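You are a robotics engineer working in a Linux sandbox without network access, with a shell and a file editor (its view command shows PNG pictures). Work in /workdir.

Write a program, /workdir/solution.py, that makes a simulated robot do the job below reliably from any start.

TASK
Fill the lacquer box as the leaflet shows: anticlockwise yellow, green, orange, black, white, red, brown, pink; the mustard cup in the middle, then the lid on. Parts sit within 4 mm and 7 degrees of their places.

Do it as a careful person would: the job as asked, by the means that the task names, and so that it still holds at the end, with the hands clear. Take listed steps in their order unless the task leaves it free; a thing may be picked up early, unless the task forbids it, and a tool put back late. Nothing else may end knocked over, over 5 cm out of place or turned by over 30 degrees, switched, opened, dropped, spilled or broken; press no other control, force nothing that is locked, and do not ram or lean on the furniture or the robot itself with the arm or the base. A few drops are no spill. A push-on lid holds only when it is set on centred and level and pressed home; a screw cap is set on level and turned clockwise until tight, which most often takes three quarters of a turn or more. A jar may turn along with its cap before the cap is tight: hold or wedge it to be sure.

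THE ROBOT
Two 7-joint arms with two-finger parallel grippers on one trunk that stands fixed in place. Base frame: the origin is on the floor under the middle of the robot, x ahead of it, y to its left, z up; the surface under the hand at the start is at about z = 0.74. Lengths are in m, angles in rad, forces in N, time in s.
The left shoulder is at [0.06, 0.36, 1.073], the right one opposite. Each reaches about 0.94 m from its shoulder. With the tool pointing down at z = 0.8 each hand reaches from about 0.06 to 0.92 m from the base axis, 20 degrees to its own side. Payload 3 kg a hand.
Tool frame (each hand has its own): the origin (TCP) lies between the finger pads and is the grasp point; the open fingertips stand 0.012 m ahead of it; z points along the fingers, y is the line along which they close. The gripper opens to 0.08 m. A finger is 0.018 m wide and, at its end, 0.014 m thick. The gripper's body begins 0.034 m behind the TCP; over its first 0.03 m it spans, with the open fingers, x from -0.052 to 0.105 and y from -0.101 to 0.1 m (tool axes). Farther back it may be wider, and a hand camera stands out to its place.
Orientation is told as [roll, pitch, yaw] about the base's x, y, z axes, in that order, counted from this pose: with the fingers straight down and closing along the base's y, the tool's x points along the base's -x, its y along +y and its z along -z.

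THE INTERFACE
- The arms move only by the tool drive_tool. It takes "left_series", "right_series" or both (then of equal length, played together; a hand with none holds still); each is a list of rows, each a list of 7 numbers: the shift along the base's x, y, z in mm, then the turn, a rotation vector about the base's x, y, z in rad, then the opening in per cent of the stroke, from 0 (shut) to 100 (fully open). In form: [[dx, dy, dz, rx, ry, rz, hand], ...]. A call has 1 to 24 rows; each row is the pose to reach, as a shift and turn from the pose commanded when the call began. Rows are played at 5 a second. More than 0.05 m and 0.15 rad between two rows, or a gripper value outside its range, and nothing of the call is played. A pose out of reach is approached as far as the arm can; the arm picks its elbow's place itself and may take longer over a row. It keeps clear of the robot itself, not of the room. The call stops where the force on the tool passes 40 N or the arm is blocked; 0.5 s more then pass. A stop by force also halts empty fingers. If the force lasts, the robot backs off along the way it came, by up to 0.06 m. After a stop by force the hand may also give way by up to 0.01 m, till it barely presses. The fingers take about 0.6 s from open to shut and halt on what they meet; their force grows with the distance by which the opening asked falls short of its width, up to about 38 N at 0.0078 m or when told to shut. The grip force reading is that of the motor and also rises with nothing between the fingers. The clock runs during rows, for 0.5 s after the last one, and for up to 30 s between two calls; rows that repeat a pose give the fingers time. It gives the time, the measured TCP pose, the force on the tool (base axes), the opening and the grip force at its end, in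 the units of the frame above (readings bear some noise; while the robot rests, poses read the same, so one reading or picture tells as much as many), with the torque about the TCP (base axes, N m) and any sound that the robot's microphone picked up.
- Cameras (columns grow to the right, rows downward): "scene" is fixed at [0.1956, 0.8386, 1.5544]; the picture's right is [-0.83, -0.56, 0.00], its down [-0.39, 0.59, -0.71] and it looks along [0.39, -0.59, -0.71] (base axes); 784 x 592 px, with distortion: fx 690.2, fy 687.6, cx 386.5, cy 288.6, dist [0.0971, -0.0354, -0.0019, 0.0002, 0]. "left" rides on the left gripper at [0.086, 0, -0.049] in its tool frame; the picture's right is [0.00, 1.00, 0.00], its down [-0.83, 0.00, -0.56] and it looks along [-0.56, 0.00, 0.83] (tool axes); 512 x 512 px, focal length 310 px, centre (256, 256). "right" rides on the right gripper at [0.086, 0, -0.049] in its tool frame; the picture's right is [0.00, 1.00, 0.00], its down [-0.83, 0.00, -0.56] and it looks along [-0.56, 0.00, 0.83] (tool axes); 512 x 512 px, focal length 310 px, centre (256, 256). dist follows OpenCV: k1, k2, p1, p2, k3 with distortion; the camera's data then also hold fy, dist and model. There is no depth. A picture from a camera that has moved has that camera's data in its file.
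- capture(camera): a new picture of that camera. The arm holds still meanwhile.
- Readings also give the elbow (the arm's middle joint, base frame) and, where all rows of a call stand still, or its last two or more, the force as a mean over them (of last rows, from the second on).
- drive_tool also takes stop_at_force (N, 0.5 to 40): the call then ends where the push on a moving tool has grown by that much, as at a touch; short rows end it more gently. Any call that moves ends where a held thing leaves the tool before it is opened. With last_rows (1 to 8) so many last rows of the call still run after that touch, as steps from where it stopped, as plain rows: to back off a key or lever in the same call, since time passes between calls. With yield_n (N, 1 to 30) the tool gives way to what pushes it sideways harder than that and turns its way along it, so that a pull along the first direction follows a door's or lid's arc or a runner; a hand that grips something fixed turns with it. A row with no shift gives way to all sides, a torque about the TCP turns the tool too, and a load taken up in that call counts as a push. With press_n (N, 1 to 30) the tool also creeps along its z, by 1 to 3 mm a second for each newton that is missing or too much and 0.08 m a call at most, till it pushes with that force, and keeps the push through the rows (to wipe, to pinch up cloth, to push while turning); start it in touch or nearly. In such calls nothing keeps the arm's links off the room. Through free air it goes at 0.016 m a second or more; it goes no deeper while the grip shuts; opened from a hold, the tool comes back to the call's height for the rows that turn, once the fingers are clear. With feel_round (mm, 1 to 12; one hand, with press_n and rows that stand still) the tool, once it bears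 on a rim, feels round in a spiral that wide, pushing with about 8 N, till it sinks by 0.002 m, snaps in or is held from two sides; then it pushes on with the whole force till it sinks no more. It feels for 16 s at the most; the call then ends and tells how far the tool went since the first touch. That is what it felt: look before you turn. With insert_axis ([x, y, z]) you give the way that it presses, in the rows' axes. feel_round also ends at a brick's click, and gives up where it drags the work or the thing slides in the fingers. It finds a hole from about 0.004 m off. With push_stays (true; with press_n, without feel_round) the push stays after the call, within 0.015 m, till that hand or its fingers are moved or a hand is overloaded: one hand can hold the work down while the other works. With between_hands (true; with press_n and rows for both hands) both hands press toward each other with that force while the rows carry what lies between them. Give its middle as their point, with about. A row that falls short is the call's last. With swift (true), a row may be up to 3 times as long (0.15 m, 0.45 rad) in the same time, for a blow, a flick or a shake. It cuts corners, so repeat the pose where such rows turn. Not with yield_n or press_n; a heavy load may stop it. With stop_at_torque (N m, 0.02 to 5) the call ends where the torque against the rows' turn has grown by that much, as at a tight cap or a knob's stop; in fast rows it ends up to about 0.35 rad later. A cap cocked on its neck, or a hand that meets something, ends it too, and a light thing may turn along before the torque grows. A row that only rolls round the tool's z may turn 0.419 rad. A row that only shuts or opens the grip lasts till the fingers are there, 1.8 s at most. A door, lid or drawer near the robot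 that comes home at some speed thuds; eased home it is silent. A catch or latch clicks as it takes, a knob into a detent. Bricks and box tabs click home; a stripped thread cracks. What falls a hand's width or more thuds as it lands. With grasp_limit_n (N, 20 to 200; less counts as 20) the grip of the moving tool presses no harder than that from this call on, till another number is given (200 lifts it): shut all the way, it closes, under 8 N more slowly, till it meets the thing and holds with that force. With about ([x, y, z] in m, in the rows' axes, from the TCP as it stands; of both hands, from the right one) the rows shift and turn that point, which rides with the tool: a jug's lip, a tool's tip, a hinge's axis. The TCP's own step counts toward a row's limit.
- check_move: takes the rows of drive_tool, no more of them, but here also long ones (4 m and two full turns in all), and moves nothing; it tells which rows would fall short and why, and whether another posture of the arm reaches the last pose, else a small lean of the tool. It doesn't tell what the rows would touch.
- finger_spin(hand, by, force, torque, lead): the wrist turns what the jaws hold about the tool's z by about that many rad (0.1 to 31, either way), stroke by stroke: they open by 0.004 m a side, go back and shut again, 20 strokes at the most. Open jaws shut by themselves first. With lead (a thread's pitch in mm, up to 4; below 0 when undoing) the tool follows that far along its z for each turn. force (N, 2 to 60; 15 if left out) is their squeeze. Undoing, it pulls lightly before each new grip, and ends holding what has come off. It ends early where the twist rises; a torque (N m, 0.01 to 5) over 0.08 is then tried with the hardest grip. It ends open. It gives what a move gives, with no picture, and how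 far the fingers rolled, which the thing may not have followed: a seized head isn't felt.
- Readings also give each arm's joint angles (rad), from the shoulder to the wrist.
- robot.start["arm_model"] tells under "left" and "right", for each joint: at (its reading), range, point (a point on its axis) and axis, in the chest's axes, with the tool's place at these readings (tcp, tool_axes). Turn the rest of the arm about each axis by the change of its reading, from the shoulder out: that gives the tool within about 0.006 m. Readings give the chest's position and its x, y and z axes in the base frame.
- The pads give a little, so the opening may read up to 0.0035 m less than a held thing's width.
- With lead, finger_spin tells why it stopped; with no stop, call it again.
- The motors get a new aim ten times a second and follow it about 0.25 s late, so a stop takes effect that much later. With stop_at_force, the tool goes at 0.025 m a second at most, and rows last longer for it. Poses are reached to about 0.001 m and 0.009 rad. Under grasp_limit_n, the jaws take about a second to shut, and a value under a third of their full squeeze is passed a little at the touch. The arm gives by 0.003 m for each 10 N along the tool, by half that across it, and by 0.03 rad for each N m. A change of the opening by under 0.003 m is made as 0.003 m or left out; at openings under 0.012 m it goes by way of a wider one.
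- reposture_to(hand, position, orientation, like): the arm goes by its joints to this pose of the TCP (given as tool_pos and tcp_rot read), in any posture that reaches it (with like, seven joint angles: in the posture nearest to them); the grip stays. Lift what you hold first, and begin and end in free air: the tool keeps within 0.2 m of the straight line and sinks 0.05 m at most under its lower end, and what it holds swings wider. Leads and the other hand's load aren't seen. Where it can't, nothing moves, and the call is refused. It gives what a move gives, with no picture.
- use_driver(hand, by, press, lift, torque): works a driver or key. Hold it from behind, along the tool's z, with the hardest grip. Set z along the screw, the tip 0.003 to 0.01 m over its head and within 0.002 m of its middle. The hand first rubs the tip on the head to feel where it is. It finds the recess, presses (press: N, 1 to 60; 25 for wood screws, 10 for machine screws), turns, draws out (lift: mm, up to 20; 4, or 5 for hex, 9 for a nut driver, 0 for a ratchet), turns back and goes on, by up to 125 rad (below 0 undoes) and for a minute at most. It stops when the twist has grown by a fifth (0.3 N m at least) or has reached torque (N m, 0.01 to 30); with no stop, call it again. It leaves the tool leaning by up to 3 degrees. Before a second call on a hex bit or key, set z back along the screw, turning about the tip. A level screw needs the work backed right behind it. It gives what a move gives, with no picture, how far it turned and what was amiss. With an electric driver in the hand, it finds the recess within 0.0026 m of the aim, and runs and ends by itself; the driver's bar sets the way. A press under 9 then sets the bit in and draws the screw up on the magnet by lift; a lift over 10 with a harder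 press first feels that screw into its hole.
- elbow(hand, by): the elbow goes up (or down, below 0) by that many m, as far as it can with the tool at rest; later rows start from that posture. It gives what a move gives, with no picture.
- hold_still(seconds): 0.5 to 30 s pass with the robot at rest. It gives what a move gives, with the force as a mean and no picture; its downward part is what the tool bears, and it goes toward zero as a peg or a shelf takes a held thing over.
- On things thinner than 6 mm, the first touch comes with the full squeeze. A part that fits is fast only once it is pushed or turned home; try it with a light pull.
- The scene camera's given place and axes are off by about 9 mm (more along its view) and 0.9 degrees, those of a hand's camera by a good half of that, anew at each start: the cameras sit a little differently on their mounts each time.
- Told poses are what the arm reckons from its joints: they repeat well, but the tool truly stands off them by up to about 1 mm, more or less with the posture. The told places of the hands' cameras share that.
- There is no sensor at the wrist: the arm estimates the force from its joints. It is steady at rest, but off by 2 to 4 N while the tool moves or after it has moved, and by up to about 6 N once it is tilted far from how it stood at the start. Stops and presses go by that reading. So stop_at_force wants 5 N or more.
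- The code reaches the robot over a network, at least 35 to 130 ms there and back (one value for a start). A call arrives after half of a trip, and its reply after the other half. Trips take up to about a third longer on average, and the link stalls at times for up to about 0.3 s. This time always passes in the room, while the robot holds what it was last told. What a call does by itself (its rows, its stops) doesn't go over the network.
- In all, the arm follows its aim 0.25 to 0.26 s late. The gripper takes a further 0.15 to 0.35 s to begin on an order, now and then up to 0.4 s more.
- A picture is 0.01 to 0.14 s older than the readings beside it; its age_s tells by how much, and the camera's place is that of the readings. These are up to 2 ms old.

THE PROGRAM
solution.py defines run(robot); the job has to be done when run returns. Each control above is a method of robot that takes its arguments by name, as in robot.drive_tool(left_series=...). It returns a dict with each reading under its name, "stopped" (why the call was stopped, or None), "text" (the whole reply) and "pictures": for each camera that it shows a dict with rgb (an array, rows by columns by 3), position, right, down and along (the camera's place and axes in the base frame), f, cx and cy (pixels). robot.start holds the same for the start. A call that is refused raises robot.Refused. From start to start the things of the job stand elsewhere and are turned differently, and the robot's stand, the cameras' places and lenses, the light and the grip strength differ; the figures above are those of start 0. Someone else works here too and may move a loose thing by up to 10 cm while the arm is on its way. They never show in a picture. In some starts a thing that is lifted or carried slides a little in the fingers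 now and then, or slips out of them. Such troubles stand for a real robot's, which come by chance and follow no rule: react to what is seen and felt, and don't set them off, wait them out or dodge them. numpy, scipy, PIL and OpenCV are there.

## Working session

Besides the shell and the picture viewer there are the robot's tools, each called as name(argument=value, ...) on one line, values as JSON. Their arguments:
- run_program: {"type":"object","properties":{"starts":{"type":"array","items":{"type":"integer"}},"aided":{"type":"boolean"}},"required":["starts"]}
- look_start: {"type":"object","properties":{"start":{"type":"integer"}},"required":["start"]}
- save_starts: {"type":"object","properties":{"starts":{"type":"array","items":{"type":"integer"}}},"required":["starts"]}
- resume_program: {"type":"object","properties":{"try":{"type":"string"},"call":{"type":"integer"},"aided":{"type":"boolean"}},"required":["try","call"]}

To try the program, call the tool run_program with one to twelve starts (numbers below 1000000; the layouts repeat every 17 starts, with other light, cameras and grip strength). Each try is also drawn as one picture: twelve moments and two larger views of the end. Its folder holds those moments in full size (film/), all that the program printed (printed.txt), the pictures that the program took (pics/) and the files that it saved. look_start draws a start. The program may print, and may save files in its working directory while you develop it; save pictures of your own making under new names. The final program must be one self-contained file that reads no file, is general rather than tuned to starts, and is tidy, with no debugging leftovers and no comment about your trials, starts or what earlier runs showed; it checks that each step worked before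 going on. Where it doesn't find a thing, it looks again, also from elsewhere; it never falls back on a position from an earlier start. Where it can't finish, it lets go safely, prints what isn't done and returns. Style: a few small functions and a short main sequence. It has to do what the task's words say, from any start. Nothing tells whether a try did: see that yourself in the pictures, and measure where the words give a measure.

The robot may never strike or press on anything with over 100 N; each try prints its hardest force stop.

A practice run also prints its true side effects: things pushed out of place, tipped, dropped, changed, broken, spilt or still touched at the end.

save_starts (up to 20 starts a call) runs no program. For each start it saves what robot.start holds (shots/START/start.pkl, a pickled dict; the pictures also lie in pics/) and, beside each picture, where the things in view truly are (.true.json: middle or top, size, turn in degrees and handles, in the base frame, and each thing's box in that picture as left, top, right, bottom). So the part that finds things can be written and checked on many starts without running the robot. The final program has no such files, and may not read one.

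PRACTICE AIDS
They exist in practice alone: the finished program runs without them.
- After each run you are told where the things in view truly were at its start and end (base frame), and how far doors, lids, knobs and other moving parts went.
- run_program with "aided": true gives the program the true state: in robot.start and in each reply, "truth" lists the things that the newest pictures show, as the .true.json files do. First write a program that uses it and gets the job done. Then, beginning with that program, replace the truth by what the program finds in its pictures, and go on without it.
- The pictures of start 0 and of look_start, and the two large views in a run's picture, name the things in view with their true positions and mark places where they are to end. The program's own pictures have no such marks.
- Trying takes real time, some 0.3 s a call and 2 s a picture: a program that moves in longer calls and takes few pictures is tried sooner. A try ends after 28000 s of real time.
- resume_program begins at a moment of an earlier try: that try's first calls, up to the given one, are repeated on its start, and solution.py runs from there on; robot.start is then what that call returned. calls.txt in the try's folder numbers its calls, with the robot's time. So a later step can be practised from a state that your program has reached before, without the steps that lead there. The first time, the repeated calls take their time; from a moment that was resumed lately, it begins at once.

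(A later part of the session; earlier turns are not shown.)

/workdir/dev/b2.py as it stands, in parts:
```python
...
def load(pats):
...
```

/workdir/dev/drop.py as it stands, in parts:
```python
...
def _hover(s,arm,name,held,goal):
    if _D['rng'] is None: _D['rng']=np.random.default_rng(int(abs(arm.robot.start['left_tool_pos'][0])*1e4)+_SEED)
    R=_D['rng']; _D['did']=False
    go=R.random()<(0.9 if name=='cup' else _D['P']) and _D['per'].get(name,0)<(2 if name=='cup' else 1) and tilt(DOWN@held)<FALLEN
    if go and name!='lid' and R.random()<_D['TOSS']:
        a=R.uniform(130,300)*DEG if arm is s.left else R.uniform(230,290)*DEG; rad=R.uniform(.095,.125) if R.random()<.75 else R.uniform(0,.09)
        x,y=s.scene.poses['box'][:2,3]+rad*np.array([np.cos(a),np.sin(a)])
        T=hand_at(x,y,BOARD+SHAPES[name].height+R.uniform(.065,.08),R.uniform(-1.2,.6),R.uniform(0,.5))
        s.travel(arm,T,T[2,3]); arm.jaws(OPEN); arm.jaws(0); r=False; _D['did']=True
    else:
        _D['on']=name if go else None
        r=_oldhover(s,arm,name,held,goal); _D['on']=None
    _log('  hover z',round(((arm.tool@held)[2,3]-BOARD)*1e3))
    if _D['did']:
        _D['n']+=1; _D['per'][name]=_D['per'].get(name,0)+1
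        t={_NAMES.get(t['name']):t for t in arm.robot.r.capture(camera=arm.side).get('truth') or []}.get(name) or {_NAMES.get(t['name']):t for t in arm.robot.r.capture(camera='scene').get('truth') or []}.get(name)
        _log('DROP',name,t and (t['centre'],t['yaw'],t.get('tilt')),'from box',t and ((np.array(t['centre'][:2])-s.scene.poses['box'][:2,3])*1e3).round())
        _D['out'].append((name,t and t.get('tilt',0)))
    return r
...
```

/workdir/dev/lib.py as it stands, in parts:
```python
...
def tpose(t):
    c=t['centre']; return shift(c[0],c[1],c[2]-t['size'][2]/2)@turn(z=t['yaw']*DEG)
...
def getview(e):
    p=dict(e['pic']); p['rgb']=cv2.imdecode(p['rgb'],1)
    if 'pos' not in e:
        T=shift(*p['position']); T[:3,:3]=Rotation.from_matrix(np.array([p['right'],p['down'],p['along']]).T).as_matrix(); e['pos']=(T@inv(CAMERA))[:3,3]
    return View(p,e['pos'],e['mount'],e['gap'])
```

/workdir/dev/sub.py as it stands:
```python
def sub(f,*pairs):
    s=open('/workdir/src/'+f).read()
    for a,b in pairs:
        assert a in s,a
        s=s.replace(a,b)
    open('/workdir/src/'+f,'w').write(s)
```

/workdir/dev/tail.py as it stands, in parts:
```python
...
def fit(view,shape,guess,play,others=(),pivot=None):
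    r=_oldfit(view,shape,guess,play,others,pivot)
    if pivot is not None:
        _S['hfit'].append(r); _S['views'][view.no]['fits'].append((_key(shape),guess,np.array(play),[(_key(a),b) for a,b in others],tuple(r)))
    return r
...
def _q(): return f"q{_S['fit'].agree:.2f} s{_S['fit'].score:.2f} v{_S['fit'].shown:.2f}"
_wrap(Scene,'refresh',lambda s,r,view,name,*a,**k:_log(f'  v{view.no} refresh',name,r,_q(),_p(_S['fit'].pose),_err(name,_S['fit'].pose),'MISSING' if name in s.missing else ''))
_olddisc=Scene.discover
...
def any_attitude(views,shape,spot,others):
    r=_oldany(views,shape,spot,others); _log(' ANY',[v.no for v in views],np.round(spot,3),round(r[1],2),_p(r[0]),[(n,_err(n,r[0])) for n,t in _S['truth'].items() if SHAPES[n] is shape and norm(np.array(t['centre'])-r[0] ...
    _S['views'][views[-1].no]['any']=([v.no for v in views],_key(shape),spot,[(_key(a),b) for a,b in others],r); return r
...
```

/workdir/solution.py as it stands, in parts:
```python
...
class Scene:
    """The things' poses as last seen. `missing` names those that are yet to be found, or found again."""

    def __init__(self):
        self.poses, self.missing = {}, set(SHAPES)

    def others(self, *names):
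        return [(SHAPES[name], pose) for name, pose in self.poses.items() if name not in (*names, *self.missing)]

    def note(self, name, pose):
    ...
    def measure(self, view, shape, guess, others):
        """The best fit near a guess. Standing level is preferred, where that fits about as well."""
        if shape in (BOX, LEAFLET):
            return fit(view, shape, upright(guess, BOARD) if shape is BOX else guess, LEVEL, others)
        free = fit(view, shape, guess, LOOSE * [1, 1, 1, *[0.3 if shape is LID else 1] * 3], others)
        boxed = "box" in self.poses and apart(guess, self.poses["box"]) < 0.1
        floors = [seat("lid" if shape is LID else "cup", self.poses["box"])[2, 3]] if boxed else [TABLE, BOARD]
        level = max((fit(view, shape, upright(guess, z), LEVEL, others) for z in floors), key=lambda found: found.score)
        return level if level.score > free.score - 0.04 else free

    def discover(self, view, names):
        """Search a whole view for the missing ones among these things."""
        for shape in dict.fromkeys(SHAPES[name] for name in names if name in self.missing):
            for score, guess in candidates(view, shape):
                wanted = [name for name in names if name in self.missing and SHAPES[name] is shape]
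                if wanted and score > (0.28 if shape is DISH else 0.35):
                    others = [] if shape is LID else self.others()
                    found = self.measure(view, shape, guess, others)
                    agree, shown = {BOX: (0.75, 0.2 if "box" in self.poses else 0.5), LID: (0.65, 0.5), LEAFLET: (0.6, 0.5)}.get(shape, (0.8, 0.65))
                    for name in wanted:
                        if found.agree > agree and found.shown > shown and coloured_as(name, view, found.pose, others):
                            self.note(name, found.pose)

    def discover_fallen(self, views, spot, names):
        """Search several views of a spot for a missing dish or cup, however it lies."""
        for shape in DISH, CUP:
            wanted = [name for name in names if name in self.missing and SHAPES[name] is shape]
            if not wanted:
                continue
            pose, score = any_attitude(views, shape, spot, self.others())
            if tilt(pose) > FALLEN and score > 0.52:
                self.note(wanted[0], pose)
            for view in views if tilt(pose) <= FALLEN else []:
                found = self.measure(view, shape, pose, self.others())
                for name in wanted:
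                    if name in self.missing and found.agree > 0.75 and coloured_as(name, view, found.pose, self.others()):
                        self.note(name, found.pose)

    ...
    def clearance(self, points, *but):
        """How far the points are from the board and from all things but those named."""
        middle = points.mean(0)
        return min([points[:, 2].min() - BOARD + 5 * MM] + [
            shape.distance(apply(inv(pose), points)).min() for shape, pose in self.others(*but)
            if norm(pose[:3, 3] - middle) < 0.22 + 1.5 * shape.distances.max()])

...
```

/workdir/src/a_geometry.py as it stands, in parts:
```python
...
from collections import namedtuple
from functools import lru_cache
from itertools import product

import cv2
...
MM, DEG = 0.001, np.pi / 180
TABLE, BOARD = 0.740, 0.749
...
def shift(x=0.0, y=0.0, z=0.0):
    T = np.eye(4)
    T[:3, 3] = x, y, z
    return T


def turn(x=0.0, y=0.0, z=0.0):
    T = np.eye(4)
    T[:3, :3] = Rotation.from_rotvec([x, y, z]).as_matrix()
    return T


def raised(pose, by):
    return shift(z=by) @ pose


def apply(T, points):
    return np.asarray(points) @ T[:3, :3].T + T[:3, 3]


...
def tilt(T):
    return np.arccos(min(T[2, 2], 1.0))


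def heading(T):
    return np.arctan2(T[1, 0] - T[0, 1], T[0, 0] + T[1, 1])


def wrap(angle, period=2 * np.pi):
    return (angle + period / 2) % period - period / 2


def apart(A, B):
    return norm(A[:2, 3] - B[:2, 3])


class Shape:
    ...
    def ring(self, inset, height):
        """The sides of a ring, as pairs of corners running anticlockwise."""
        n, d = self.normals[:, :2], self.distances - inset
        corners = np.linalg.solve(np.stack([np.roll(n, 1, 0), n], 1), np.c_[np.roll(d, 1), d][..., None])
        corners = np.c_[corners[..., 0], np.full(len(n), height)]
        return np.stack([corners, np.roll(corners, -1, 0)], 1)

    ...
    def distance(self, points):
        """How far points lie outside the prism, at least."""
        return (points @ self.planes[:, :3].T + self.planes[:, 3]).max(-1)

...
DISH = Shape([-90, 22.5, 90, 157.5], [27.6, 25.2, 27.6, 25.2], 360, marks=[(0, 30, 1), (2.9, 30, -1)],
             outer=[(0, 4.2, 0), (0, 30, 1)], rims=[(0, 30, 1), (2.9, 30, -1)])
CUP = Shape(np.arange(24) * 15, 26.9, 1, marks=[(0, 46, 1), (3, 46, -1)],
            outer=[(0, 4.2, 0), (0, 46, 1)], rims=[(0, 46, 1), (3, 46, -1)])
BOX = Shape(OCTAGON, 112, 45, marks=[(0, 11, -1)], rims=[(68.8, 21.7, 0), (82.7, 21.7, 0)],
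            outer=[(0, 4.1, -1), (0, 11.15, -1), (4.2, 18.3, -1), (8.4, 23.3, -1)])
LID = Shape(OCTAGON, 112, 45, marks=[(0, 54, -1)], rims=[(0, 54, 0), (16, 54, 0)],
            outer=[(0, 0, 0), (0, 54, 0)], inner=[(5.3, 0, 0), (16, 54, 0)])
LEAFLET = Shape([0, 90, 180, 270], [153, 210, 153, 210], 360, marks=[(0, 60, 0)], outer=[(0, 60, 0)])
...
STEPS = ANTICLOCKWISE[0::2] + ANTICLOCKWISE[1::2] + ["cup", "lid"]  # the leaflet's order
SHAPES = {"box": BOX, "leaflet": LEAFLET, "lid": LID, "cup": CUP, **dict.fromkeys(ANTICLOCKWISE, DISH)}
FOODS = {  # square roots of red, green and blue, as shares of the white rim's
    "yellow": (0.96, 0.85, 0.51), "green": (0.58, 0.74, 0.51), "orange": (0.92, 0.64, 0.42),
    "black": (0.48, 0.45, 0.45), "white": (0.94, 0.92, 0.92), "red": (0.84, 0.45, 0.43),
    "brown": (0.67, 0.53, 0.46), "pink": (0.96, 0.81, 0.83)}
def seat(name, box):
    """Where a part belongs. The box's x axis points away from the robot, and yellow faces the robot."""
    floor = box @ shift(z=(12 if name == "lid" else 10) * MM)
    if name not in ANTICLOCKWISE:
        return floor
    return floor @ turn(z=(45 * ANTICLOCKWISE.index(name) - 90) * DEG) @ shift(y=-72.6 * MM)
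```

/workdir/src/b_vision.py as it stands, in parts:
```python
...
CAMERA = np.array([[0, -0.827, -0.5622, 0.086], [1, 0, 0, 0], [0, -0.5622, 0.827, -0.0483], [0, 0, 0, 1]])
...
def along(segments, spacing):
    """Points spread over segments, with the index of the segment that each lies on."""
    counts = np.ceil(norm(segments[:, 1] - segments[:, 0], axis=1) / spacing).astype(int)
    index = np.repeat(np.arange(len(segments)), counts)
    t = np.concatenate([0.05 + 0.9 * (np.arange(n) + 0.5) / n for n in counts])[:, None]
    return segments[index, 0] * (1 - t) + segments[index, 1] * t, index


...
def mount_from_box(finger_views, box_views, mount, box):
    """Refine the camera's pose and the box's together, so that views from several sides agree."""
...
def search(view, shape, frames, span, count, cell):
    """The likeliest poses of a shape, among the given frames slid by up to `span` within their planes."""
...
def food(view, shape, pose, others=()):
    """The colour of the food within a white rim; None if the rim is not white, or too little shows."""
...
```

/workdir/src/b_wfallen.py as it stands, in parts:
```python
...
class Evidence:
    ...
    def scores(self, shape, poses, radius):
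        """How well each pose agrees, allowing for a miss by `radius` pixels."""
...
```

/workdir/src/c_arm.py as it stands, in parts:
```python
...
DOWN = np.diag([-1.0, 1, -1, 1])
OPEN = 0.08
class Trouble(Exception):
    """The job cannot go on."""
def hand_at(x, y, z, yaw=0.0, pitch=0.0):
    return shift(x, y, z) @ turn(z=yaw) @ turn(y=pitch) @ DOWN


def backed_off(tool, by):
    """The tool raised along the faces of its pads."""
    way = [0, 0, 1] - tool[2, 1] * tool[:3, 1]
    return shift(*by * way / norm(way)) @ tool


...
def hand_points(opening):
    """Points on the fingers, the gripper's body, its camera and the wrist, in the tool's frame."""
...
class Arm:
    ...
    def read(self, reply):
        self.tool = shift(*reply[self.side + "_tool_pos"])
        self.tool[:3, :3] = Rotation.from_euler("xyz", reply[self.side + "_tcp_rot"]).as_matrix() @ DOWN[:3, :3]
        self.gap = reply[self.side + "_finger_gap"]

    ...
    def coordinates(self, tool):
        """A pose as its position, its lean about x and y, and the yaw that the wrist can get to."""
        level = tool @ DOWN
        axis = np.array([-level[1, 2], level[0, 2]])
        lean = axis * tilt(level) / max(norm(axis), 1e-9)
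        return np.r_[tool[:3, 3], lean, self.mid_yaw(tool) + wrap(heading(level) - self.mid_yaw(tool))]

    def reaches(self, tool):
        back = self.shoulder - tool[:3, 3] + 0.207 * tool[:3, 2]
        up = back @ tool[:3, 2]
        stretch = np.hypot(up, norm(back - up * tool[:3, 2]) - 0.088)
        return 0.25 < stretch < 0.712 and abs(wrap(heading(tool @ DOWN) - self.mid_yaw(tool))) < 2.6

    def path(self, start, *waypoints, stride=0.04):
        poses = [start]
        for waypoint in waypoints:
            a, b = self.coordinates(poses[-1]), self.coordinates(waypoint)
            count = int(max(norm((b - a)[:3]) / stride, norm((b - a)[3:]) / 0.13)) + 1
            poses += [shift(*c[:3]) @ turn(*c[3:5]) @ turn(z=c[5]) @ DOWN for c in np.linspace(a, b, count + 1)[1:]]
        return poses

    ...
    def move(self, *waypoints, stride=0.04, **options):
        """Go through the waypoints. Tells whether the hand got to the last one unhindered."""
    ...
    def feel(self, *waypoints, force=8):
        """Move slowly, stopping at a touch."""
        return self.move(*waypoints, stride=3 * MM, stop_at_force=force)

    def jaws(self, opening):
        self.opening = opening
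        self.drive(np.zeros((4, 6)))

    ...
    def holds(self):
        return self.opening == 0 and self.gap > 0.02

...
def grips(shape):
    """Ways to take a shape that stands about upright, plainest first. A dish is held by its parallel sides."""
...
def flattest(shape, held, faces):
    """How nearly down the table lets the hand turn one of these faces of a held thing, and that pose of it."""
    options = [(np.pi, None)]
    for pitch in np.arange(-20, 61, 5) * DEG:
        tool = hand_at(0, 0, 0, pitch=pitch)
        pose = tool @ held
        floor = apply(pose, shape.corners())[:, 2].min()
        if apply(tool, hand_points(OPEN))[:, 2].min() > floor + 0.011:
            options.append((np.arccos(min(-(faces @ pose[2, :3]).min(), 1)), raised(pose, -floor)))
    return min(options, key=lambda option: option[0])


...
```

```bash
cd /workdir && cat > /tmp/e3.py <<'E'
exec(open('/workdir/dev/sub.py').read())
sub('c_arm.py',("np.arccos(min(-(faces @ pose[2, :3]).min(), 1))","np.arccos(np.clip(-faces @ pose[2, :3], -1, 1).max())"))
sub('a_geometry.py',("np.arccos(min(T[2, 2], 1.0))","np.arccos(np.clip(T[2, 2], -1, 1))"))
E
python3 /tmp/e3.py
cat > src/d_scene.py <<'E'


# ---------------------------------------------------------------- what stands where

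# How far a pose may be off, along and round its axes: in general, standing level, and between the pads.
LOOSE = np.array([7 * MM, 7 * MM, 6 * MM, 0.15, 0.15, 0.1])
LEVEL = np.array([7 * MM, 7 * MM, 0.8 * MM, 0.003, 0.003, 0.08])
PINCHED = np.array([3 * MM, 0.7 * MM, 4 * MM, 0.025, 0.08, 0.025])


def fallen(pose):
    return tilt(pose) > 45 * DEG


def upright(pose, z):
    return shift(*pose[:2, 3], z) @ turn(z=heading(pose))


def coloured_as(name, view, pose, others):
    """Whether a dish holds the food of that name, or the cup any food at all."""
    shape = SHAPES[name]
    return shape not in (DISH, CUP) or food(view, shape, pose, others) in (FOODS if shape is CUP else [name])


def candidates(view, shape):
    """Rough poses at which that shape may stand in a view, with their scores."""
    eye, ahead = view.camera[:3, 3], view.camera[:3, 2]
    if shape is LEAFLET:
        frames = [shift(foot, eye[1], TABLE) @ turn(y=-60 * DEG) @ shift(shape.distances[0], 0, -shape.height)
                  for foot in np.arange(0.75, 1.05, 0.006)]
        return search(view, shape, frames, 0.15, 2, 4 * MM)
    x, y, _ = eye + ahead * (BOARD + DISH.height - eye[2]) / min(ahead[2], -0.5)
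    yaws, count, cell, floor = {DISH: (range(0, 360, 6), 14, 2 * MM, BOARD - 3 * MM),
                                CUP: ([0], 5, 2 * MM, BOARD - 3 * MM)}.get(shape, (range(-21, 24, 3), 2, 3 * MM, BOARD))
    frames = [shift(x, y, floor) @ turn(z=yaw * DEG) for yaw in yaws]
    return search(view, shape, frames, min(1.1 * (eye[2] - BOARD), 0.3), count, cell)


class Scene:
    """The things' poses as last seen. `missing` names those that are yet to be found, or found again."""

    def __init__(self):
        self.poses, self.missing = {}, set(SHAPES)

    def others(self, *names):
        return [(SHAPES[name], pose) for name, pose in self.poses.items() if name not in (*names, *self.missing)]

    def note(self, name, pose):
        """Keep a thing's new pose. The box keeps its front, and what sits in it goes along with it."""
        if name == "box" and name in self.poses:
            turned = heading(pose) - heading(self.poses[name])
            pose = pose @ turn(z=wrap(turned, BOX.period) - turned)
            for part in [part for part in STEPS if self.seated(part)]:
                self.poses[part] = pose @ inv(self.poses[name]) @ self.poses[part]
        self.poses[name] = pose
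        self.missing.discard(name)

    def measure(self, view, shape, guess, others):
        """The best fit near a guess. Standing level is preferred, where that fits about as well."""
        if shape in (BOX, LEAFLET):
            return fit(view, shape, upright(guess, BOARD) if shape is BOX else guess, LEVEL, others)
        free = fit(view, shape, guess, LOOSE * np.repeat([1, 0.3 if shape is LID else 1], 3), others)
        boxed = "box" in self.poses and apart(guess, self.poses["box"]) < 0.1
        floors = [seat("lid" if shape is LID else "cup", self.poses["box"])[2, 3]] if boxed else [TABLE, BOARD]
        level = max((fit(view, shape, upright(guess, z), LEVEL, others) for z in floors), key=attrgetter("score"))
        return level if level.score > free.score - 0.04 else free

    def wanted(self, names, shape):
        return [name for name in names if name in self.missing and SHAPES[name] is shape]

    def identify(self, view, guess, names, agree, shown):
        """Measure near a guess, and note which of these like-shaped things is there, if it shows that well."""
        shape = SHAPES[names[0]]
        others = [] if shape is LID else self.others()
        found = self.measure(view, shape, guess, others)
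        for name in names:
            if found.agree > agree and found.shown > shown and coloured_as(name, view, found.pose, others):
                self.note(name, found.pose)

    def discover(self, view, names):
        """Search a whole view for the missing ones among these things."""
        for shape in dict.fromkeys(SHAPES[name] for name in names if name in self.missing):
            demands = {BOX: (0.75, 0.2 if "box" in self.poses else 0.5), LID: (0.65, 0.5), LEAFLET: (0.6, 0.5)}
            for score, guess in candidates(view, shape):
                if score > (0.28 if shape is DISH else 0.35) and self.wanted(names, shape):
                    self.identify(view, guess, self.wanted(names, shape), *demands.get(shape, (0.8, 0.65)))

    def discover_fallen(self, views, spot, names):
        """Search several views of a spot for a missing dish or cup, however it lies."""
        for shape in [shape for shape in (DISH, CUP) if self.wanted(names, shape)]:
            pose, score = any_attitude(views, shape, spot, self.others())
            if fallen(pose) and score > 0.52:
                self.note(self.wanted(names, shape)[0], pose)
            for view in views:
                if not fallen(pose) and self.wanted(names, shape):
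                    self.identify(view, pose, self.wanted(names, shape), 0.75, 0.25)

    def refresh(self, view, name, held=(), least=0.25):
        """Measure a standing thing anew. Tells whether it was seen; it goes missing if its place shows without it."""
        if fallen(self.poses[name]):
            return False
        others = [] if name == "lid" else self.others(name) + list(held)
        found = self.measure(view, SHAPES[name], self.poses[name], others)
        if found.shown > least and found.agree > 0.62 and coloured_as(name, view, found.pose, others):
            self.note(name, found.pose)
            return True
        if found.shown > 0.7 and found.agree < 0.6:
            self.missing.add(name)
        return False

    def clearance(self, points, *but):
        """How far the points are from the board and from all things but those named."""
        middle = points.mean(0)
        return min([points[:, 2].min() - BOARD + 5 * MM] + [
            shape.distance(apply(inv(pose), points)).min() for shape, pose in self.others(*but)
            if norm(pose[:3, 3] - middle) < 0.22 + 1.5 * shape.distances.max()])

    def seated(self, name):
        if name in self.missing or "box" not in self.poses:
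            return False
        shape, off = SHAPES[name], inv(seat(name, self.poses["box"])) @ self.poses[name]
        heights = apply(off, shape.ring(0, 0)[:, 0])[:, 2]
        return (norm(apply(off, [0, 0, shape.height / 2])[:2]) < 3.8 * MM and np.abs(heights).max() < 4 * MM
                and abs(wrap(heading(off), shape.period)) < 6 * DEG)

    def to_do(self):
        return [name for name in STEPS if not self.seated(name)]

    def astray(self, name):
        """Whether a part that is not in its place has fallen over, or lies in or on the box."""
        return fallen(self.poses[name]) or apart(self.poses[name], self.poses["box"]) < 0.125

    def neighbours(self, name, within):
        """The dishes and the cup near a thing, nearest first."""
        distances = {other: apart(self.poses[other], self.poses[name]) for other in STEPS[:-1] if other != name}
        return [other for other in sorted(distances, key=distances.get) if distances[other] < within]
E
cat > src/e_job.py <<'E'


# ---------------------------------------------------------------- the job

Plan = namedtuple("Plan", "name arm grip spot")  # spot: where the thing is set aside; None to set it in its place
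CRUISE = 0.875
SURVEY = [(0.7, 0.2), (0.66, 0.47), *product((0.6, 0.78, 0.41), (0.02, -0.2)), *product((0.45, 0.8), (0.25, 0.5))]


class Job:
    def __init__(self, robot):
        self.left, self.right = Arm(robot, "left"), Arm(robot, "right")
        self.scene = Scene()
        self.failed = []  # the tool's poses at grips that came to nothing

    # ---- moving about

    def clears_leaflet(self, tools):
        return "leaflet" in self.scene.missing or all(
            LEAFLET.distance(apply(inv(self.scene.poses["leaflet"]) @ tool, hand_points(OPEN))).min() > 0.01
            for tool in tools)

    def travel(self, arm, goal, height=CRUISE):
        """Up, across and down to the goal, round the leaflet, with the other arm out of the way."""
        if goal is not arm.rest:
            self.park(self.right if arm is self.left else self.left)
        start, end = (raised(pose, max(height - pose[2, 3], 0)) for pose in (arm.tool, goal))
        routes = [[start, end]] + [[start, shift(-back) @ start, shift(-back) @ end, end] for back in (0.08, 0.16)]
        route = next((route for route in routes if self.clears_leaflet(arm.path(arm.tool, *route)[3:])), routes[-1])
        return arm.move(*route, goal)

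    def park(self, arm):
        if apart(arm.tool, arm.rest) > 0.02 and not any(self.travel(arm, arm.rest) for _ in range(3)):
            raise Trouble(f"the {arm.side} arm is blocked")

    def look_at(self, arm, x, y, yaw=0.0, height=0.27, slant=0.2):
        """A view from above with that spot in it, more slanted where the arm needs it."""
        for slant in np.arange(slant, 0.9, 0.1):
            tool = hand_at(0, 0, 0, yaw, tilt(CAMERA) - slant)
            ray = (tool @ CAMERA @ turn(x=0.14))[:3, 2]
            tool[:3, 3] = [x, y, BOARD] + ray * height / ray[2] - (tool @ CAMERA)[:3, 3]
            if arm.reaches(tool) and self.scene.clearance(apply(tool, hand_points(OPEN))) > 0.02:
                break
        arm.opening = OPEN
        self.travel(arm, tool)
        return arm.view()

    # ---- finding things

    def calibrate(self):
        """Find how the cameras sit on the hands; the left one's more exactly, by views of the box."""
        scene, left = self.scene, self.left
        for arm in left, self.right:
            arm.move(arm.rest)
        self.right.calibrate()
        self.park(self.right)
        finger_views = left.calibrate()
        for _ in range(3):
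            self.find(["box"])
            views = [self.look_at(left, *scene.poses["box"][:2, 3], yaw, 0.24) for yaw in (-2.0, 0.0)]
            mount, box, agree = mount_from_box(finger_views, views, left.mount, upright(scene.poses["box"], BOARD))
            if agree > 0.7:
                left.mount, scene.poses["box"] = mount, box
                return
            scene.missing.add("box")
        raise Trouble("the views of the box do not agree")

    def find_leaflet(self):
        """The leaflet leans behind the box, where the hands have to keep clear of it."""
        x, y, _ = self.scene.poses["box"][:3, 3]
        for back, side in (0.1, 0), (0.15, -0.1), (0.15, 0.1), (0.2, 0):
            self.travel(self.left, hand_at(x - back, y + side, 0.98, pitch=-0.6))
            self.scene.discover(self.left.view(), ["leaflet"])
            if "leaflet" not in self.scene.missing:
                return
        raise Trouble("not found: leaflet")

    def look_for(self, names, spot, yaws):
        """Search a spot for the missing ones among these things, from as many of these sides as it takes."""
        scene, (x, y), views = self.scene, spot, []
        for yaw in yaws:
            if not scene.missing.isdisjoint(names):
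                arm = self.left if y > 0.1 else self.right
                views.append(self.look_at(arm, x, y, yaw, 0.33 if y > 0.35 else 0.27, 0.5 if yaw else 0.2))
                scene.discover(views[-1], names)
        if len(views) > 1:
            scene.discover_fallen(views, spot, names)

    def find(self, names=SHAPES):
        """Look for the missing things: first where they last were, then all over the table, then from the sides."""
        scene = self.scene
        lost = [scene.poses[name][:2, 3] for name in names if name in scene.missing and name in scene.poses]
        for spots, yaws in (lost, (0, 0.8, -0.8)), (SURVEY, [0]), (lost + SURVEY, (-1.4, -0.4, 0.6)):
            for spot in spots:
                self.look_for(names, spot, yaws)
        if not scene.missing.isdisjoint(names):
            raise Trouble("not found: " + ", ".join(scene.missing.intersection(names)))

    def box_is_filled(self):
        """Look the box over. What does not show in its place goes missing."""
        scene, doubtful = self.scene, ["box"] + STEPS[:-1]
        for yaw in 0.0, -0.8, 0.8:
            view = self.look_at(self.left, *scene.poses["box"][:2, 3], yaw, 0.2, 0.55)
            seen = [name for name in doubtful if scene.refresh(view, name, least=0.1)]
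            doubtful = [name for name in doubtful if name not in seen or name in scene.to_do()]
            if not doubtful:
                return True
        scene.missing.update(doubtful)
        return False

    # ---- planning

    def room(self, arm, name, pose, tool, opening, held=False):
        """The hand's clearance at a grip on a thing at `pose` and on the way there; 0 if out of reach."""
        tools = [backed_off(pose @ tool, up) for up in (0, 0.012, 0.03, 0.07)]
        if not (arm.reaches(tools[0]) and arm.reaches(tools[-1])):
            return 0.0
        but = [name] if held or name == "lid" else []
        return min(self.scene.clearance(apply(tool, hand_points(opening)), *but) for tool in tools)

    def place_for(self, name, held):
        """The part's place, turned (if it is round or eight-sided) to suit the left hand."""
        place, period = seat(name, self.scene.poses["box"]), SHAPES[name].period
        return place @ turn(z=period * np.round(-heading(place @ inv(held) @ DOWN) / period))

    def fits_in(self, name, held):
        return self.room(self.left, name, self.place_for(name, held), inv(held), 0.062, True) > 1 * MM

    def free_spots(self, name):
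        """The empty spots on the table before the box, handiest first."""
        box, others = self.scene.poses["box"], self.scene.others(name)
        spots = [shift(box[0, 3] - back, y, TABLE) for back in (0.26, 0.31) for y in np.arange(-0.12, 0.4, 0.04)]
        spots.sort(key=lambda spot: apart(spot, self.scene.poses[name]) + apart(spot, box))
        return [spot for spot in spots
                if all(shape.distance(apply(inv(pose) @ spot, [0, 0, 0.02])) > 0.085 for shape, pose in others)]

    def aside(self, name, arm, grip, spots):
        """A pose on one of the spots in which this hand can leave a thing, and the left hand can take it."""
        tool, plainest = inv(grip.held), [plain for plain in grips(SHAPES[name]) if plain.cost == 0]
        for spot, yaw in product(spots, sorted(np.arange(-150, 181, 30) * DEG, key=abs)):
            pose = spot @ turn(z=yaw - heading(grip.rest @ tool @ DOWN)) @ grip.rest
            if self.room(arm, name, pose, tool, OPEN, True) > 5 * MM and any(
                    self.room(self.left, name, upright(pose, TABLE), plain.tool, plain.opening, True) > 8 * MM
                    for plain in plainest):
                return pose
        return None

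    def cost(self, name, arm, grip):
        """How poor a grip is: awkward, cramped, far round for the wrist, or like one that has failed."""
        pose = self.scene.poses[name]
        tool = pose @ grip.tool
        if tilt(tool @ DOWN) > 60 * DEG or (room := self.room(arm, name, pose, grip.tool, grip.opening)) < 1.5 * MM:
            return np.inf
        swing = abs(arm.coordinates(tool)[5] - arm.coordinates(arm.tool)[5])
        repeats = sum(norm(inv(tool) @ old - np.eye(4)) < 0.1 for old in self.failed)
        lean = tilt(tool @ DOWN) if fallen(pose) else 0
        return grip.cost + 5 * max(1 - room / 0.007, 0) + 0.1 * swing + 3 * lean + 1.5 * repeats

    def plan(self, name, to_place):
        """The best way to move a thing: straight to its place if the left hand can, else to a free spot."""
        lying, best, least = fallen(self.scene.poses[name]), None, np.inf
        spots = [] if name == "lid" else self.free_spots(name)
        for grip, arm in product((righting_grips if lying else grips)(SHAPES[name]), (self.left, self.right)):
            if grip.cost >= least or (cost := self.cost(name, arm, grip)) >= least:
                continue
            if to_place and not lying and arm is self.left and grip.cost < 2.5 and self.fits_in(name, grip.held):
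                best, least = Plan(name, arm, grip, None), cost
            elif cost + 3 < least and (spot := self.aside(name, arm, grip, spots)) is not None:
                best, least = Plan(name, arm, grip, spot), cost + 3
        return best

    def next_move(self, name):
        """A plan for that thing, or for a neighbour that is in its way."""
        for other in [name] + self.scene.neighbours(name, 0.11):
            if plan := self.plan(other, to_place=other == name):
                return plan
        raise Trouble(f"no way to take {name}")

    # ---- taking and setting down

    def approach(self, plan):
        """Close in on the thing, measuring it and its neighbours on the way. Tells whether the jaws are round it."""
        (name, arm, grip, _), scene = plan, self.scene
        arm.opening, to_do = grip.opening, scene.to_do()
        for up, far in (0.085, True), (0.035, False):
            goal = backed_off(scene.poses[name] @ grip.tool, up)
            if not (self.travel(arm, goal) if far else arm.move(goal)):
                return False
            view = arm.view()
            if not (fallen(scene.poses[name]) or scene.refresh(view, name)):
                scene.missing.add(name)
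            for other in scene.neighbours(name, 0.13):
                if far and other in to_do:
                    scene.refresh(view, other, least=0.6)
            if scene.missing or (name in to_do and scene.seated(name)):
                return False
            if self.room(arm, name, scene.poses[name], grip.tool, grip.opening) < 1 * MM:
                return False
        return arm.feel(*(backed_off(scene.poses[name] @ grip.tool, up) for up in (0.02, 0)))

    def held_pose(self, arm, name, view, *guesses):
        """How the thing sits in the fingers, measured if they are at its top; None if it is not there."""
        if not arm.holds():
            return None
        if fallen(DOWN @ guesses[0]):
            return guesses[0]
        shape = SHAPES[name]
        askew = shape is DISH and abs(arm.gap - 0.0547) > 1 * MM
        play, others = LOOSE / 2 if askew else PINCHED, [] if shape is LID else self.scene.others(name)
        fits = [fit(view, shape, view.tool @ held, play, others, view.tool) for held in guesses]
        found = max(fits, key=attrgetter("score"))
        return inv(view.tool) @ found.pose if found.agree > 0.55 else None

    def hover(self, arm, name, held, goal):
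        """Carry the held thing to above its goal, no higher than it takes to clear what lies on the way."""
        shape = SHAPES[name]
        rings = along(np.r_[shape.ring(0, 0), shape.ring(0, shape.height)], 0.015)[0]
        points = np.r_[apply(held, rings), hand_points(0.06)]
        for lift in np.arange(0.03, 0.13, 0.004):
            end = raised(goal, lift) @ inv(held)
            across = arm.path(raised(arm.tool, end[2, 3] - arm.tool[2, 3]), end, stride=0.015)
            if all(self.scene.clearance(apply(pose, points)) > 0.01 for pose in across):
                break
        return self.travel(arm, end, end[2, 3])

    def lower(self, arm, held, goal):
        """Lower the held thing till it touches. Gives the height over its goal at which it does."""
        height = (arm.tool @ held)[2, 3] - goal[2, 3]
        arm.feel(*(raised(goal, up) @ inv(held) for up in (max(height - 5 * MM, 0), -1.5 * MM)), force=14)
        return (arm.tool @ held)[2, 3] - goal[2, 3]

    def box_shows(self, view, name, held, closely):
        """Measure the box anew, and if in doubt what sits in it. Tells whether all is where it should be."""
        scene, hiding = self.scene, [] if name == "lid" else [(SHAPES[name], view.tool @ held)]
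        parts = [part for part in STEPS if scene.seated(part)]
        seen = [scene.refresh(view, "box", hiding, 0.1)]
        if closely or not seen[0]:
            seen += [scene.refresh(view, part, hiding, 0.4) for part in parts]
        if not any(seen):
            scene.missing.add("box")
        return "box" not in scene.missing and all(scene.seated(part) for part in parts)

    def deliver(self, plan, held):
        """Bring the held thing over its goal and lower it there. Gives its pose in the hand, and whether it is down."""
        (name, arm, _, spot), blocked = plan, False
        for _ in range(4):
            arrived = self.hover(arm, name, held, self.place_for(name, held) if spot is None else spot)
            view = arm.view()
            if (measured := self.held_pose(arm, name, view, held)) is None:
                break
            held = measured
            if not arrived:
                continue
            if spot is not None:
                blocked = self.lower(arm, held, spot) > 12 * MM
            elif self.box_shows(view, name, held, closely=blocked):
                blocked = self.lower(arm, held, self.place_for(name, held)) > 3 * MM
            else:
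                break
            if not blocked:
                return held, True
        return held, False

    def let_go(self, arm, name, held):
        """Open the jaws (only a little round a thing that stands level), draw back, and see how it stands."""
        pose = self.scene.poses[name] = arm.tool @ held
        opening = 1.45 * arm.gap if tilt(pose) > 10 * DEG else arm.gap + 0.01
        arm.jaws(min(opening, OPEN) if arm.holds() else 0.06)
        arm.move(*(backed_off(arm.tool, up) for up in (0.03, 0.085)))
        if not self.scene.refresh(arm.view(), name):
            self.scene.missing.add(name)

    def take(self, plan):
        """Grip the thing. Gives its pose in the hand, or None with the jaws open again."""
        name, arm, grip, _ = plan
        arm.jaws(0)
        view = arm.view()
        held = self.held_pose(arm, name, view, grip.held, inv(view.tool) @ self.scene.poses[name])
        if held is None:
            self.let_go(arm, name, grip.held)
        return held

    def carry_out(self, plan):
        """Take a thing and set it down as planned; failing that, put it back. Tells whether it went as planned."""
        name, arm, _, _ = plan
        if not self.approach(plan) or (held := self.take(plan)) is None:
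            return False
        origin = arm.tool @ held
        self.scene.missing.add(name)
        held, down = self.deliver(plan, held)
        if not down and arm.holds() and self.hover(arm, name, held, origin):
            self.lower(arm, held, origin)
        if arm.holds():
            self.let_go(arm, name, held)
        else:  # it has slipped out, and is to be looked for a little way back from where the hand stopped
            back = (origin - arm.tool @ held)[:2, 3]
            self.scene.poses[name] = shift(*back * min(1, 0.07 / (norm(back) + MM))) @ arm.tool @ held
        return down

    def work(self):
        """Set the parts in, in the leaflet's order. One that has gone astray is dealt with first."""
        scene = self.scene
        for _ in range(36):
            self.find()
            if not scene.to_do():
                return
            name = next(filter(scene.astray, scene.to_do()), scene.to_do()[0])
            if name != "lid" or scene.astray(name) or self.box_is_filled():
                plan = self.next_move(name)
                tool = scene.poses[plan.name] @ plan.grip.tool
                if not self.carry_out(plan):
                    self.failed.append(tool)
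        raise Trouble("too many attempts")

    def withdraw(self):
        """Set down whatever a hand still holds, and take both hands clear."""
        for arm in self.left, self.right:
            if arm.holds():
                arm.feel(raised(arm.tool, BOARD + 0.015 - arm.tool[2, 3]))
                arm.jaws(OPEN)
            self.travel(arm, arm.rest)


def run(robot):
    job = Job(robot)
    try:
        job.calibrate()
        job.find_leaflet()
        job.work()
    except (Trouble, robot.Refused) as trouble:
        print(f"Stopped, {trouble}. Not in place:", ", ".join(job.scene.to_do()))
    with suppress(robot.Refused):
        job.withdraw()
E
cat > /tmp/e4.py <<'E'
exec(open('/workdir/dev/sub.py').read())
sub('a_geometry.py',("from functools import lru_cache\nfrom itertools import product\n","from contextlib import suppress\nfrom functools import lru_cache\nfrom itertools import product\nfrom operator import attrgetter\n"))
E
python3 /tmp/e4.py
sed -i 's/tilt(DOWN@held)<FALLEN/not fallen(DOWN@held)/' dev/drop.py
sed -i "s/_wrap(Scene,'refresh',lambda s,r,view,name,\*a,\*\*k:_log/_wrap(Scene,'refresh',lambda s,r,view,name,*a,**k:fallen(s.poses[name]) or _log/" dev/tail.py
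sh dev/build.sh dev/drop.py; awk 'length>120' src/*.py
cat > dev/t11.py <<'E'
exec(open('dev/lib.py').read())
def _p(T): return f"({T[0,3]*1e3:.1f},{T[1,3]*1e3:.1f},{T[2,3]*1e3:.1f} y{heading(T)/DEG:.1f} t{tilt(T)/DEG:.1f})"
cases=[('runs/010_start7','white',slice(-4,-1)),('runs/010_start12','red',slice(-4,-1)),('runs/010_start14','white',slice(-4,-1)),('runs/010_start13','orange',slice(-4,-1)),('runs/008_start1','black',slice(53,56)),
('runs/011_start15','orange',slice(30,33)),('runs/011_start16','red',slice(66,69)),('runs/011_start7','brown',slice(42,45)),('runs/011_start7','yellow',slice(55,58))]
class R: start=pickle.load(open('shots/0/start.pkl','rb'))
for d,name,sl in cases:
    Vs=views(d); E=Vs[sl]; vs=[getview(e) for e in E]
    T={}
    for e in Vs[:sl.stop]: T.update(e['truth'])
    job=Job(R); sc=job.scene
    sc.poses={n:tpose(t) for n,t in T.items()}; sc.poses['box']=sc.poses['box']@turn(z=np.pi/2); sc.poses['leaflet']=max([f for e in Vs for f in e['fits'] if f[0]=='leaflet'],key=lambda f:f[4][1])[4][0]; sc.missing={name}
    sc.discover_fallen(vs,T[name]['centre'][:2],SHAPES); t0=time.time()
    p=job.next_move(name); g=p.grip
    print(d,name,'down',(-sc.poses[name][2,:3]).round(1),'|',p.name,p.arm.side,f'cost {g.cost:.1f} grip',_p(g.tool@DOWN),'hand',_p(sc.poses[p.name]@g.tool@DOWN),'open',g.opening,'room',round(job.room(p.arm,p.name,sc.poses[p.name],g.tool,g.opening)*1e3,1),'down then',(-p.spot[2,:3]).round(2),'hand',_p(p.spot@inv(g.held)@DOWN),round(time.time()-t0,1))
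E
python3 dev/t11.py
```

```text
1305 solution.py
runs/010_start7 white down [-0.9  0.4  0. ] | white left cost 2.3 grip (14.0,0.0,15.0 y0.0 t70.0) hand (566.6,13.2,786.7 y51.6 t30.0) open 0.08 room 6.1 down then [-0.34 -0.   -0.94] hand (395.0,80.0,772.1 y0.0 t50.0) 6.4
runs/010_start12 red down [-0.9  0.4  0. ] | red left cost 4.5 grip (13.0,-5.2,21.0 y-22.0 t80.0) hand (723.9,84.0,787.4 y72.8 t11.5) open 0.08 room 6.1 down then [-0.42 -0.   -0.91] hand (445.0,160.0,781.3 y0.0 t55.0) 5.3
runs/010_start14 white down [-0.2 -1.  -0.2] | white left cost 6.8 grip (11.2,20.6,15.0 y140.0 t90.0) hand (704.8,95.0,818.7 y-80.5 t28.3) open 0.052 room 11.0 down then [-0.98  0.17 -0.  ] hand (395.0,120.0,780.7 y0.0 t60.0) 0.7
runs/010_start13 orange down [-0.9  0.4  0. ] | orange left cost 4.5 grip (13.0,-5.2,15.0 y-22.0 t90.0) hand (570.2,102.9,786.9 y-111.1 t0.5) open 0.08 room 6.0 down then [-0.5  -0.   -0.87] hand (395.0,120.0,779.3 y0.0 t60.0) 4.8
runs/008_start1 black down [-0. -0.  1.] | black left cost 7.1 grip (0.0,0.0,9.0 y0.0 t160.0) hand (553.6,89.5,768.7 y7.5 t19.7) open 0.08 room 10.9 down then [-0.98 -0.    0.17] hand (445.0,120.0,781.8 y0.0 t60.0) 3.9
runs/011_start15 orange down [-0. -1.  0.] | orange left cost 8.8 grip (11.2,20.6,15.0 y10.0 t90.0) hand (760.3,132.7,797.1 y28.8 t10.1) open 0.052 room 9.7 down then [ 0.94 -0.34 -0.  ] hand (445.0,240.0,782.4 y0.0 t60.0) 0.3
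runs/011_start16 red down [-0. -0.  1.] | red left cost 8.7 grip (-6.9,1.3,9.0 y169.0 t170.0) hand (639.6,51.5,764.8 y1.6 t11.8) open 0.08 room 7.2 down then [ 0.94 -0.    0.34] hand (445.0,120.0,790.1 y-0.0 t60.0) 3.7
runs/011_start7 brown down [ 0.  -0.2  1. ] | brown left cost 8.4 grip (0.0,0.0,9.0 y180.0 t170.0) hand (455.0,95.9,765.9 y54.5 t13.4) open 0.066 room 2.1 down then [ 0.94 -0.    0.34] hand (395.0,120.0,783.6 y-0.0 t60.0) 2.7
runs/011_start7 yellow down [-0. -1.  0.] | cup left cost 0.0 grip (0.0,0.0,46.0 y-30.0 t0.0) hand (627.0,-64.0,795.0 y-57.0 t0.0) open 0.07200000000000001 room 8.6 down then [-0. -0. -1.] hand (395.0,-40.0,786.0 y0.0 t0.0) 1.3
```

run_program(starts=[15,16,7], aided=true)

```text
start 15: the program ran to its end; ended at 724 s after 392 calls; force stops 0; side effects: none; picture: runs/013_start15/film.png
truly, at the start (base frame, m): egg yolk dish middle [0.705, 0.003, 0.764], turned 0.0 degrees; cucumber dish middle [0.822, -0.084, 0.764], turned 0.0 degrees; carrot dish middle [0.588, 0.003, 0.764], turned 0.0 degrees; mushroom dish middle [0.822, 0.09, 0.764], turned 0.0 degrees; radish dish middle [0.451, 0.084, 0.755], turned -152.0 degrees; red pepper dish middle [0.714, -0.15, 0.763], turned -66.0 degrees; beef dish middle [0.588, -0.084, 0.764], turned 0.0 degrees; shrimp dish middle [0.822, 0.003, 0.764], turned 0.0 degrees; mustard cup middle [0.681, 0.087, 0.772], turned 65.0 degrees; lacquer lid middle [0.705, 0.54, 0.788], turned -90.0 degrees; lacquer box middle [0.705, 0.275, 0.761], turned -90.0 degrees; beige platter board middle [0.705, 0.265, 0.744], turned -90.0 degrees
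truly, at the end (base frame, m): egg yolk dish middle [0.633, 0.275, 0.774], turned -90.0 degrees; cucumber dish middle [0.577, 0.13, 0.777], turned -38.0 degrees; carrot dish middle [0.706, 0.202, 0.774], turned 0.0 degrees; mushroom dish middle [0.822, 0.09, 0.764], turned 0.0 degrees; radish dish middle [0.778, 0.275, 0.774], turned 90.0 degrees; red pepper dish middle [0.714, -0.15, 0.763], turned -66.0 degrees; beef dish middle [0.706, 0.348, 0.774], turned -180.0 degrees; shrimp dish middle [0.822, 0.003, 0.764], turned 0.0 degrees; mustard cup middle [0.681, 0.087, 0.772], turned 65.0 degrees; lacquer lid middle [0.705, 0.54, 0.788], turned -90.0 degrees; lacquer box middle [0.705, 0.275, 0.761], turned -90.0 degrees; beige platter board middle [0.705, 0.265, 0.744], turned -90.0 degrees
truly, parts that move: hall end sliding door slides from 660 (shut) to 0 (open) mm: 0 at the start, 0 to 0 on the way, 0 at the end
Stopped, too many attempts. Not in place: green, black, red, pink, cup, lid
cpu 106 events: ['slip yellow', 'deliver yellow', 'slip orange', 'deliver orange', 'slip white', 'deliver white', 'slip green', 'deliver green']
drops [('yellow', 0), ('orange', 90), ('white', 90), ('green', 90)]

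start 16: the program ran to its end; ended at 620 s after 314 calls; force stops 0; side effects: none; picture: runs/013_start16/film.png
truly, at the start (base frame, m): egg yolk dish middle [0.705, -0.047, 0.764], turned 0.0 degrees; cucumber dish middle [0.822, -0.134, 0.764], turned 0.0 degrees; carrot dish middle [0.453, -0.026, 0.755], turned -5.0 degrees; mushroom dish middle [0.822, 0.04, 0.764], turned 0.0 degrees; radish dish middle [0.571, 0.054, 0.764], turned 107.0 degrees; red pepper dish middle [0.705, -0.167, 0.764], turned -75.0 degrees; beef dish middle [0.502, -0.143, 0.755], turned 96.0 degrees; shrimp dish middle [0.822, -0.047, 0.764], turned 0.0 degrees; mustard cup middle [0.731, 0.023, 0.772], turned 0.0 degrees; lacquer lid middle [0.618, 0.478, 0.788], turned 175.0 degrees; lacquer box middle [0.705, 0.225, 0.761], turned -90.0 degrees; beige platter board middle [0.705, 0.215, 0.744], turned -90.0 degrees
truly, at the end (base frame, m): egg yolk dish middle [0.442, 0.17, 0.755], turned 14.0 degrees; cucumber dish middle [0.446, 0.321, 0.755], turned 0.0 degrees; carrot dish middle [0.704, 0.153, 0.774], turned 0.0 degrees; mushroom dish middle [0.756, 0.173, 0.774], turned 45.0 degrees; radish dish middle [0.779, 0.224, 0.774], turned 90.0 degrees; red pepper dish middle [0.757, 0.276, 0.774], turned 135.0 degrees; beef dish middle [0.706, 0.298, 0.774], turned 180.0 degrees; shrimp dish middle [0.635, 0.104, 0.777], turned -49.0 degrees; mustard cup middle [0.731, 0.023, 0.772], turned 0.0 degrees; lacquer lid middle [0.618, 0.478, 0.788], turned 175.0 degrees; lacquer box middle [0.705, 0.225, 0.761], turned -90.0 degrees; beige platter board middle [0.705, 0.215, 0.744], turned -90.0 degrees
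truly, parts that move: hall end sliding door slides from 660 (shut) to 0 (open) mm: 0 at the start, 0 to 0 on the way, 0 at the end
Stopped, no way to take pink. Not in place: yellow, green, pink, cup, lid
cpu 115 events: ['approach green', 'slip green', 'deliver green', 'slip red', 'deliver red', 'slip pink', 'deliver pink', 'slip yellow']
drops [('green', 0), ('red', 90), ('pink', 0), ('yellow', 90)]

start 7: the program ran to its end; ended at 669 s after 324 calls; force stops 0; side effects: none; picture: runs/013_start7/film.png
truly, at the start (base frame, m): egg yolk dish middle [0.668, -0.161, 0.764], turned 88.0 degrees; cucumber dish middle [0.751, -0.266, 0.764], turned 125.0 degrees; carrot dish middle [0.538, -0.147, 0.764], turned 0.0 degrees; mushroom dish middle [0.772, -0.06, 0.764], turned 0.0 degrees; radish dish middle [0.488, -0.043, 0.764], turned 61.0 degrees; red pepper dish middle [0.662, -0.267, 0.764], turned 85.0 degrees; beef dish middle [0.538, -0.234, 0.764], turned 0.0 degrees; shrimp dish middle [0.772, -0.147, 0.764], turned 0.0 degrees; mustard cup middle [0.627, -0.062, 0.772], turned -27.0 degrees; lacquer lid middle [0.655, 0.39, 0.788], turned -90.0 degrees; lacquer box middle [0.655, 0.125, 0.761], turned -90.0 degrees; beige platter board middle [0.655, 0.115, 0.744], turned -90.0 degrees; platter leaflet middle [0.928, 0.115, 0.873], turned -90.0 degrees
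truly, at the end (base frame, m): egg yolk dish middle [0.581, 0.125, 0.774], turned -90.0 degrees; cucumber dish middle [0.604, 0.074, 0.774], turned -45.0 degrees; carrot dish middle [0.656, 0.051, 0.774], turned 0.0 degrees; mushroom dish middle [0.707, 0.073, 0.774], turned 46.0 degrees; radish dish middle [0.727, 0.124, 0.774], turned 90.0 degrees; red pepper dish middle [0.707, 0.176, 0.774], turned 135.0 degrees; beef dish middle [0.655, 0.197, 0.774], turned -180.0 degrees; shrimp dish middle [0.604, 0.176, 0.774], turned -135.0 degrees; mustard cup middle [0.655, 0.123, 0.788], turned -6.0 degrees; lacquer lid middle [0.655, 0.39, 0.788], turned -90.0 degrees; blue shorts middle [0.62, 0.641, 0.777], its own corners (two of the hem, then the upper outer ends) [[0.609, 0.596, 0.745], [0.739, 0.605, 0.745], [0.738, 0.709, 0.75], [0.59, 0.735, 0.746]], the middle of its top edge [0.695, 0.662, 0.745], 18% lying open; washing basket middle [0.64, 0.648, 0.78], turned 0.0 degrees
truly, parts that move: hall end sliding door slides from 660 (shut) to 0 (open) mm: 0 at the start, 0 to 0 on the way, 0 at the end
Stopped, no way to take cup. Not in place: cup, lid
cpu 114 events: ['slip white', 'deliver white', 'slip brown', 'deliver brown', 'slip green', 'deliver green', 'slip black', 'deliver black']
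drops [('white', 0), ('brown', 90), ('green', 0), ('black', 90), ('red', 0), ('pink', 0), ('cup', 90)]
```

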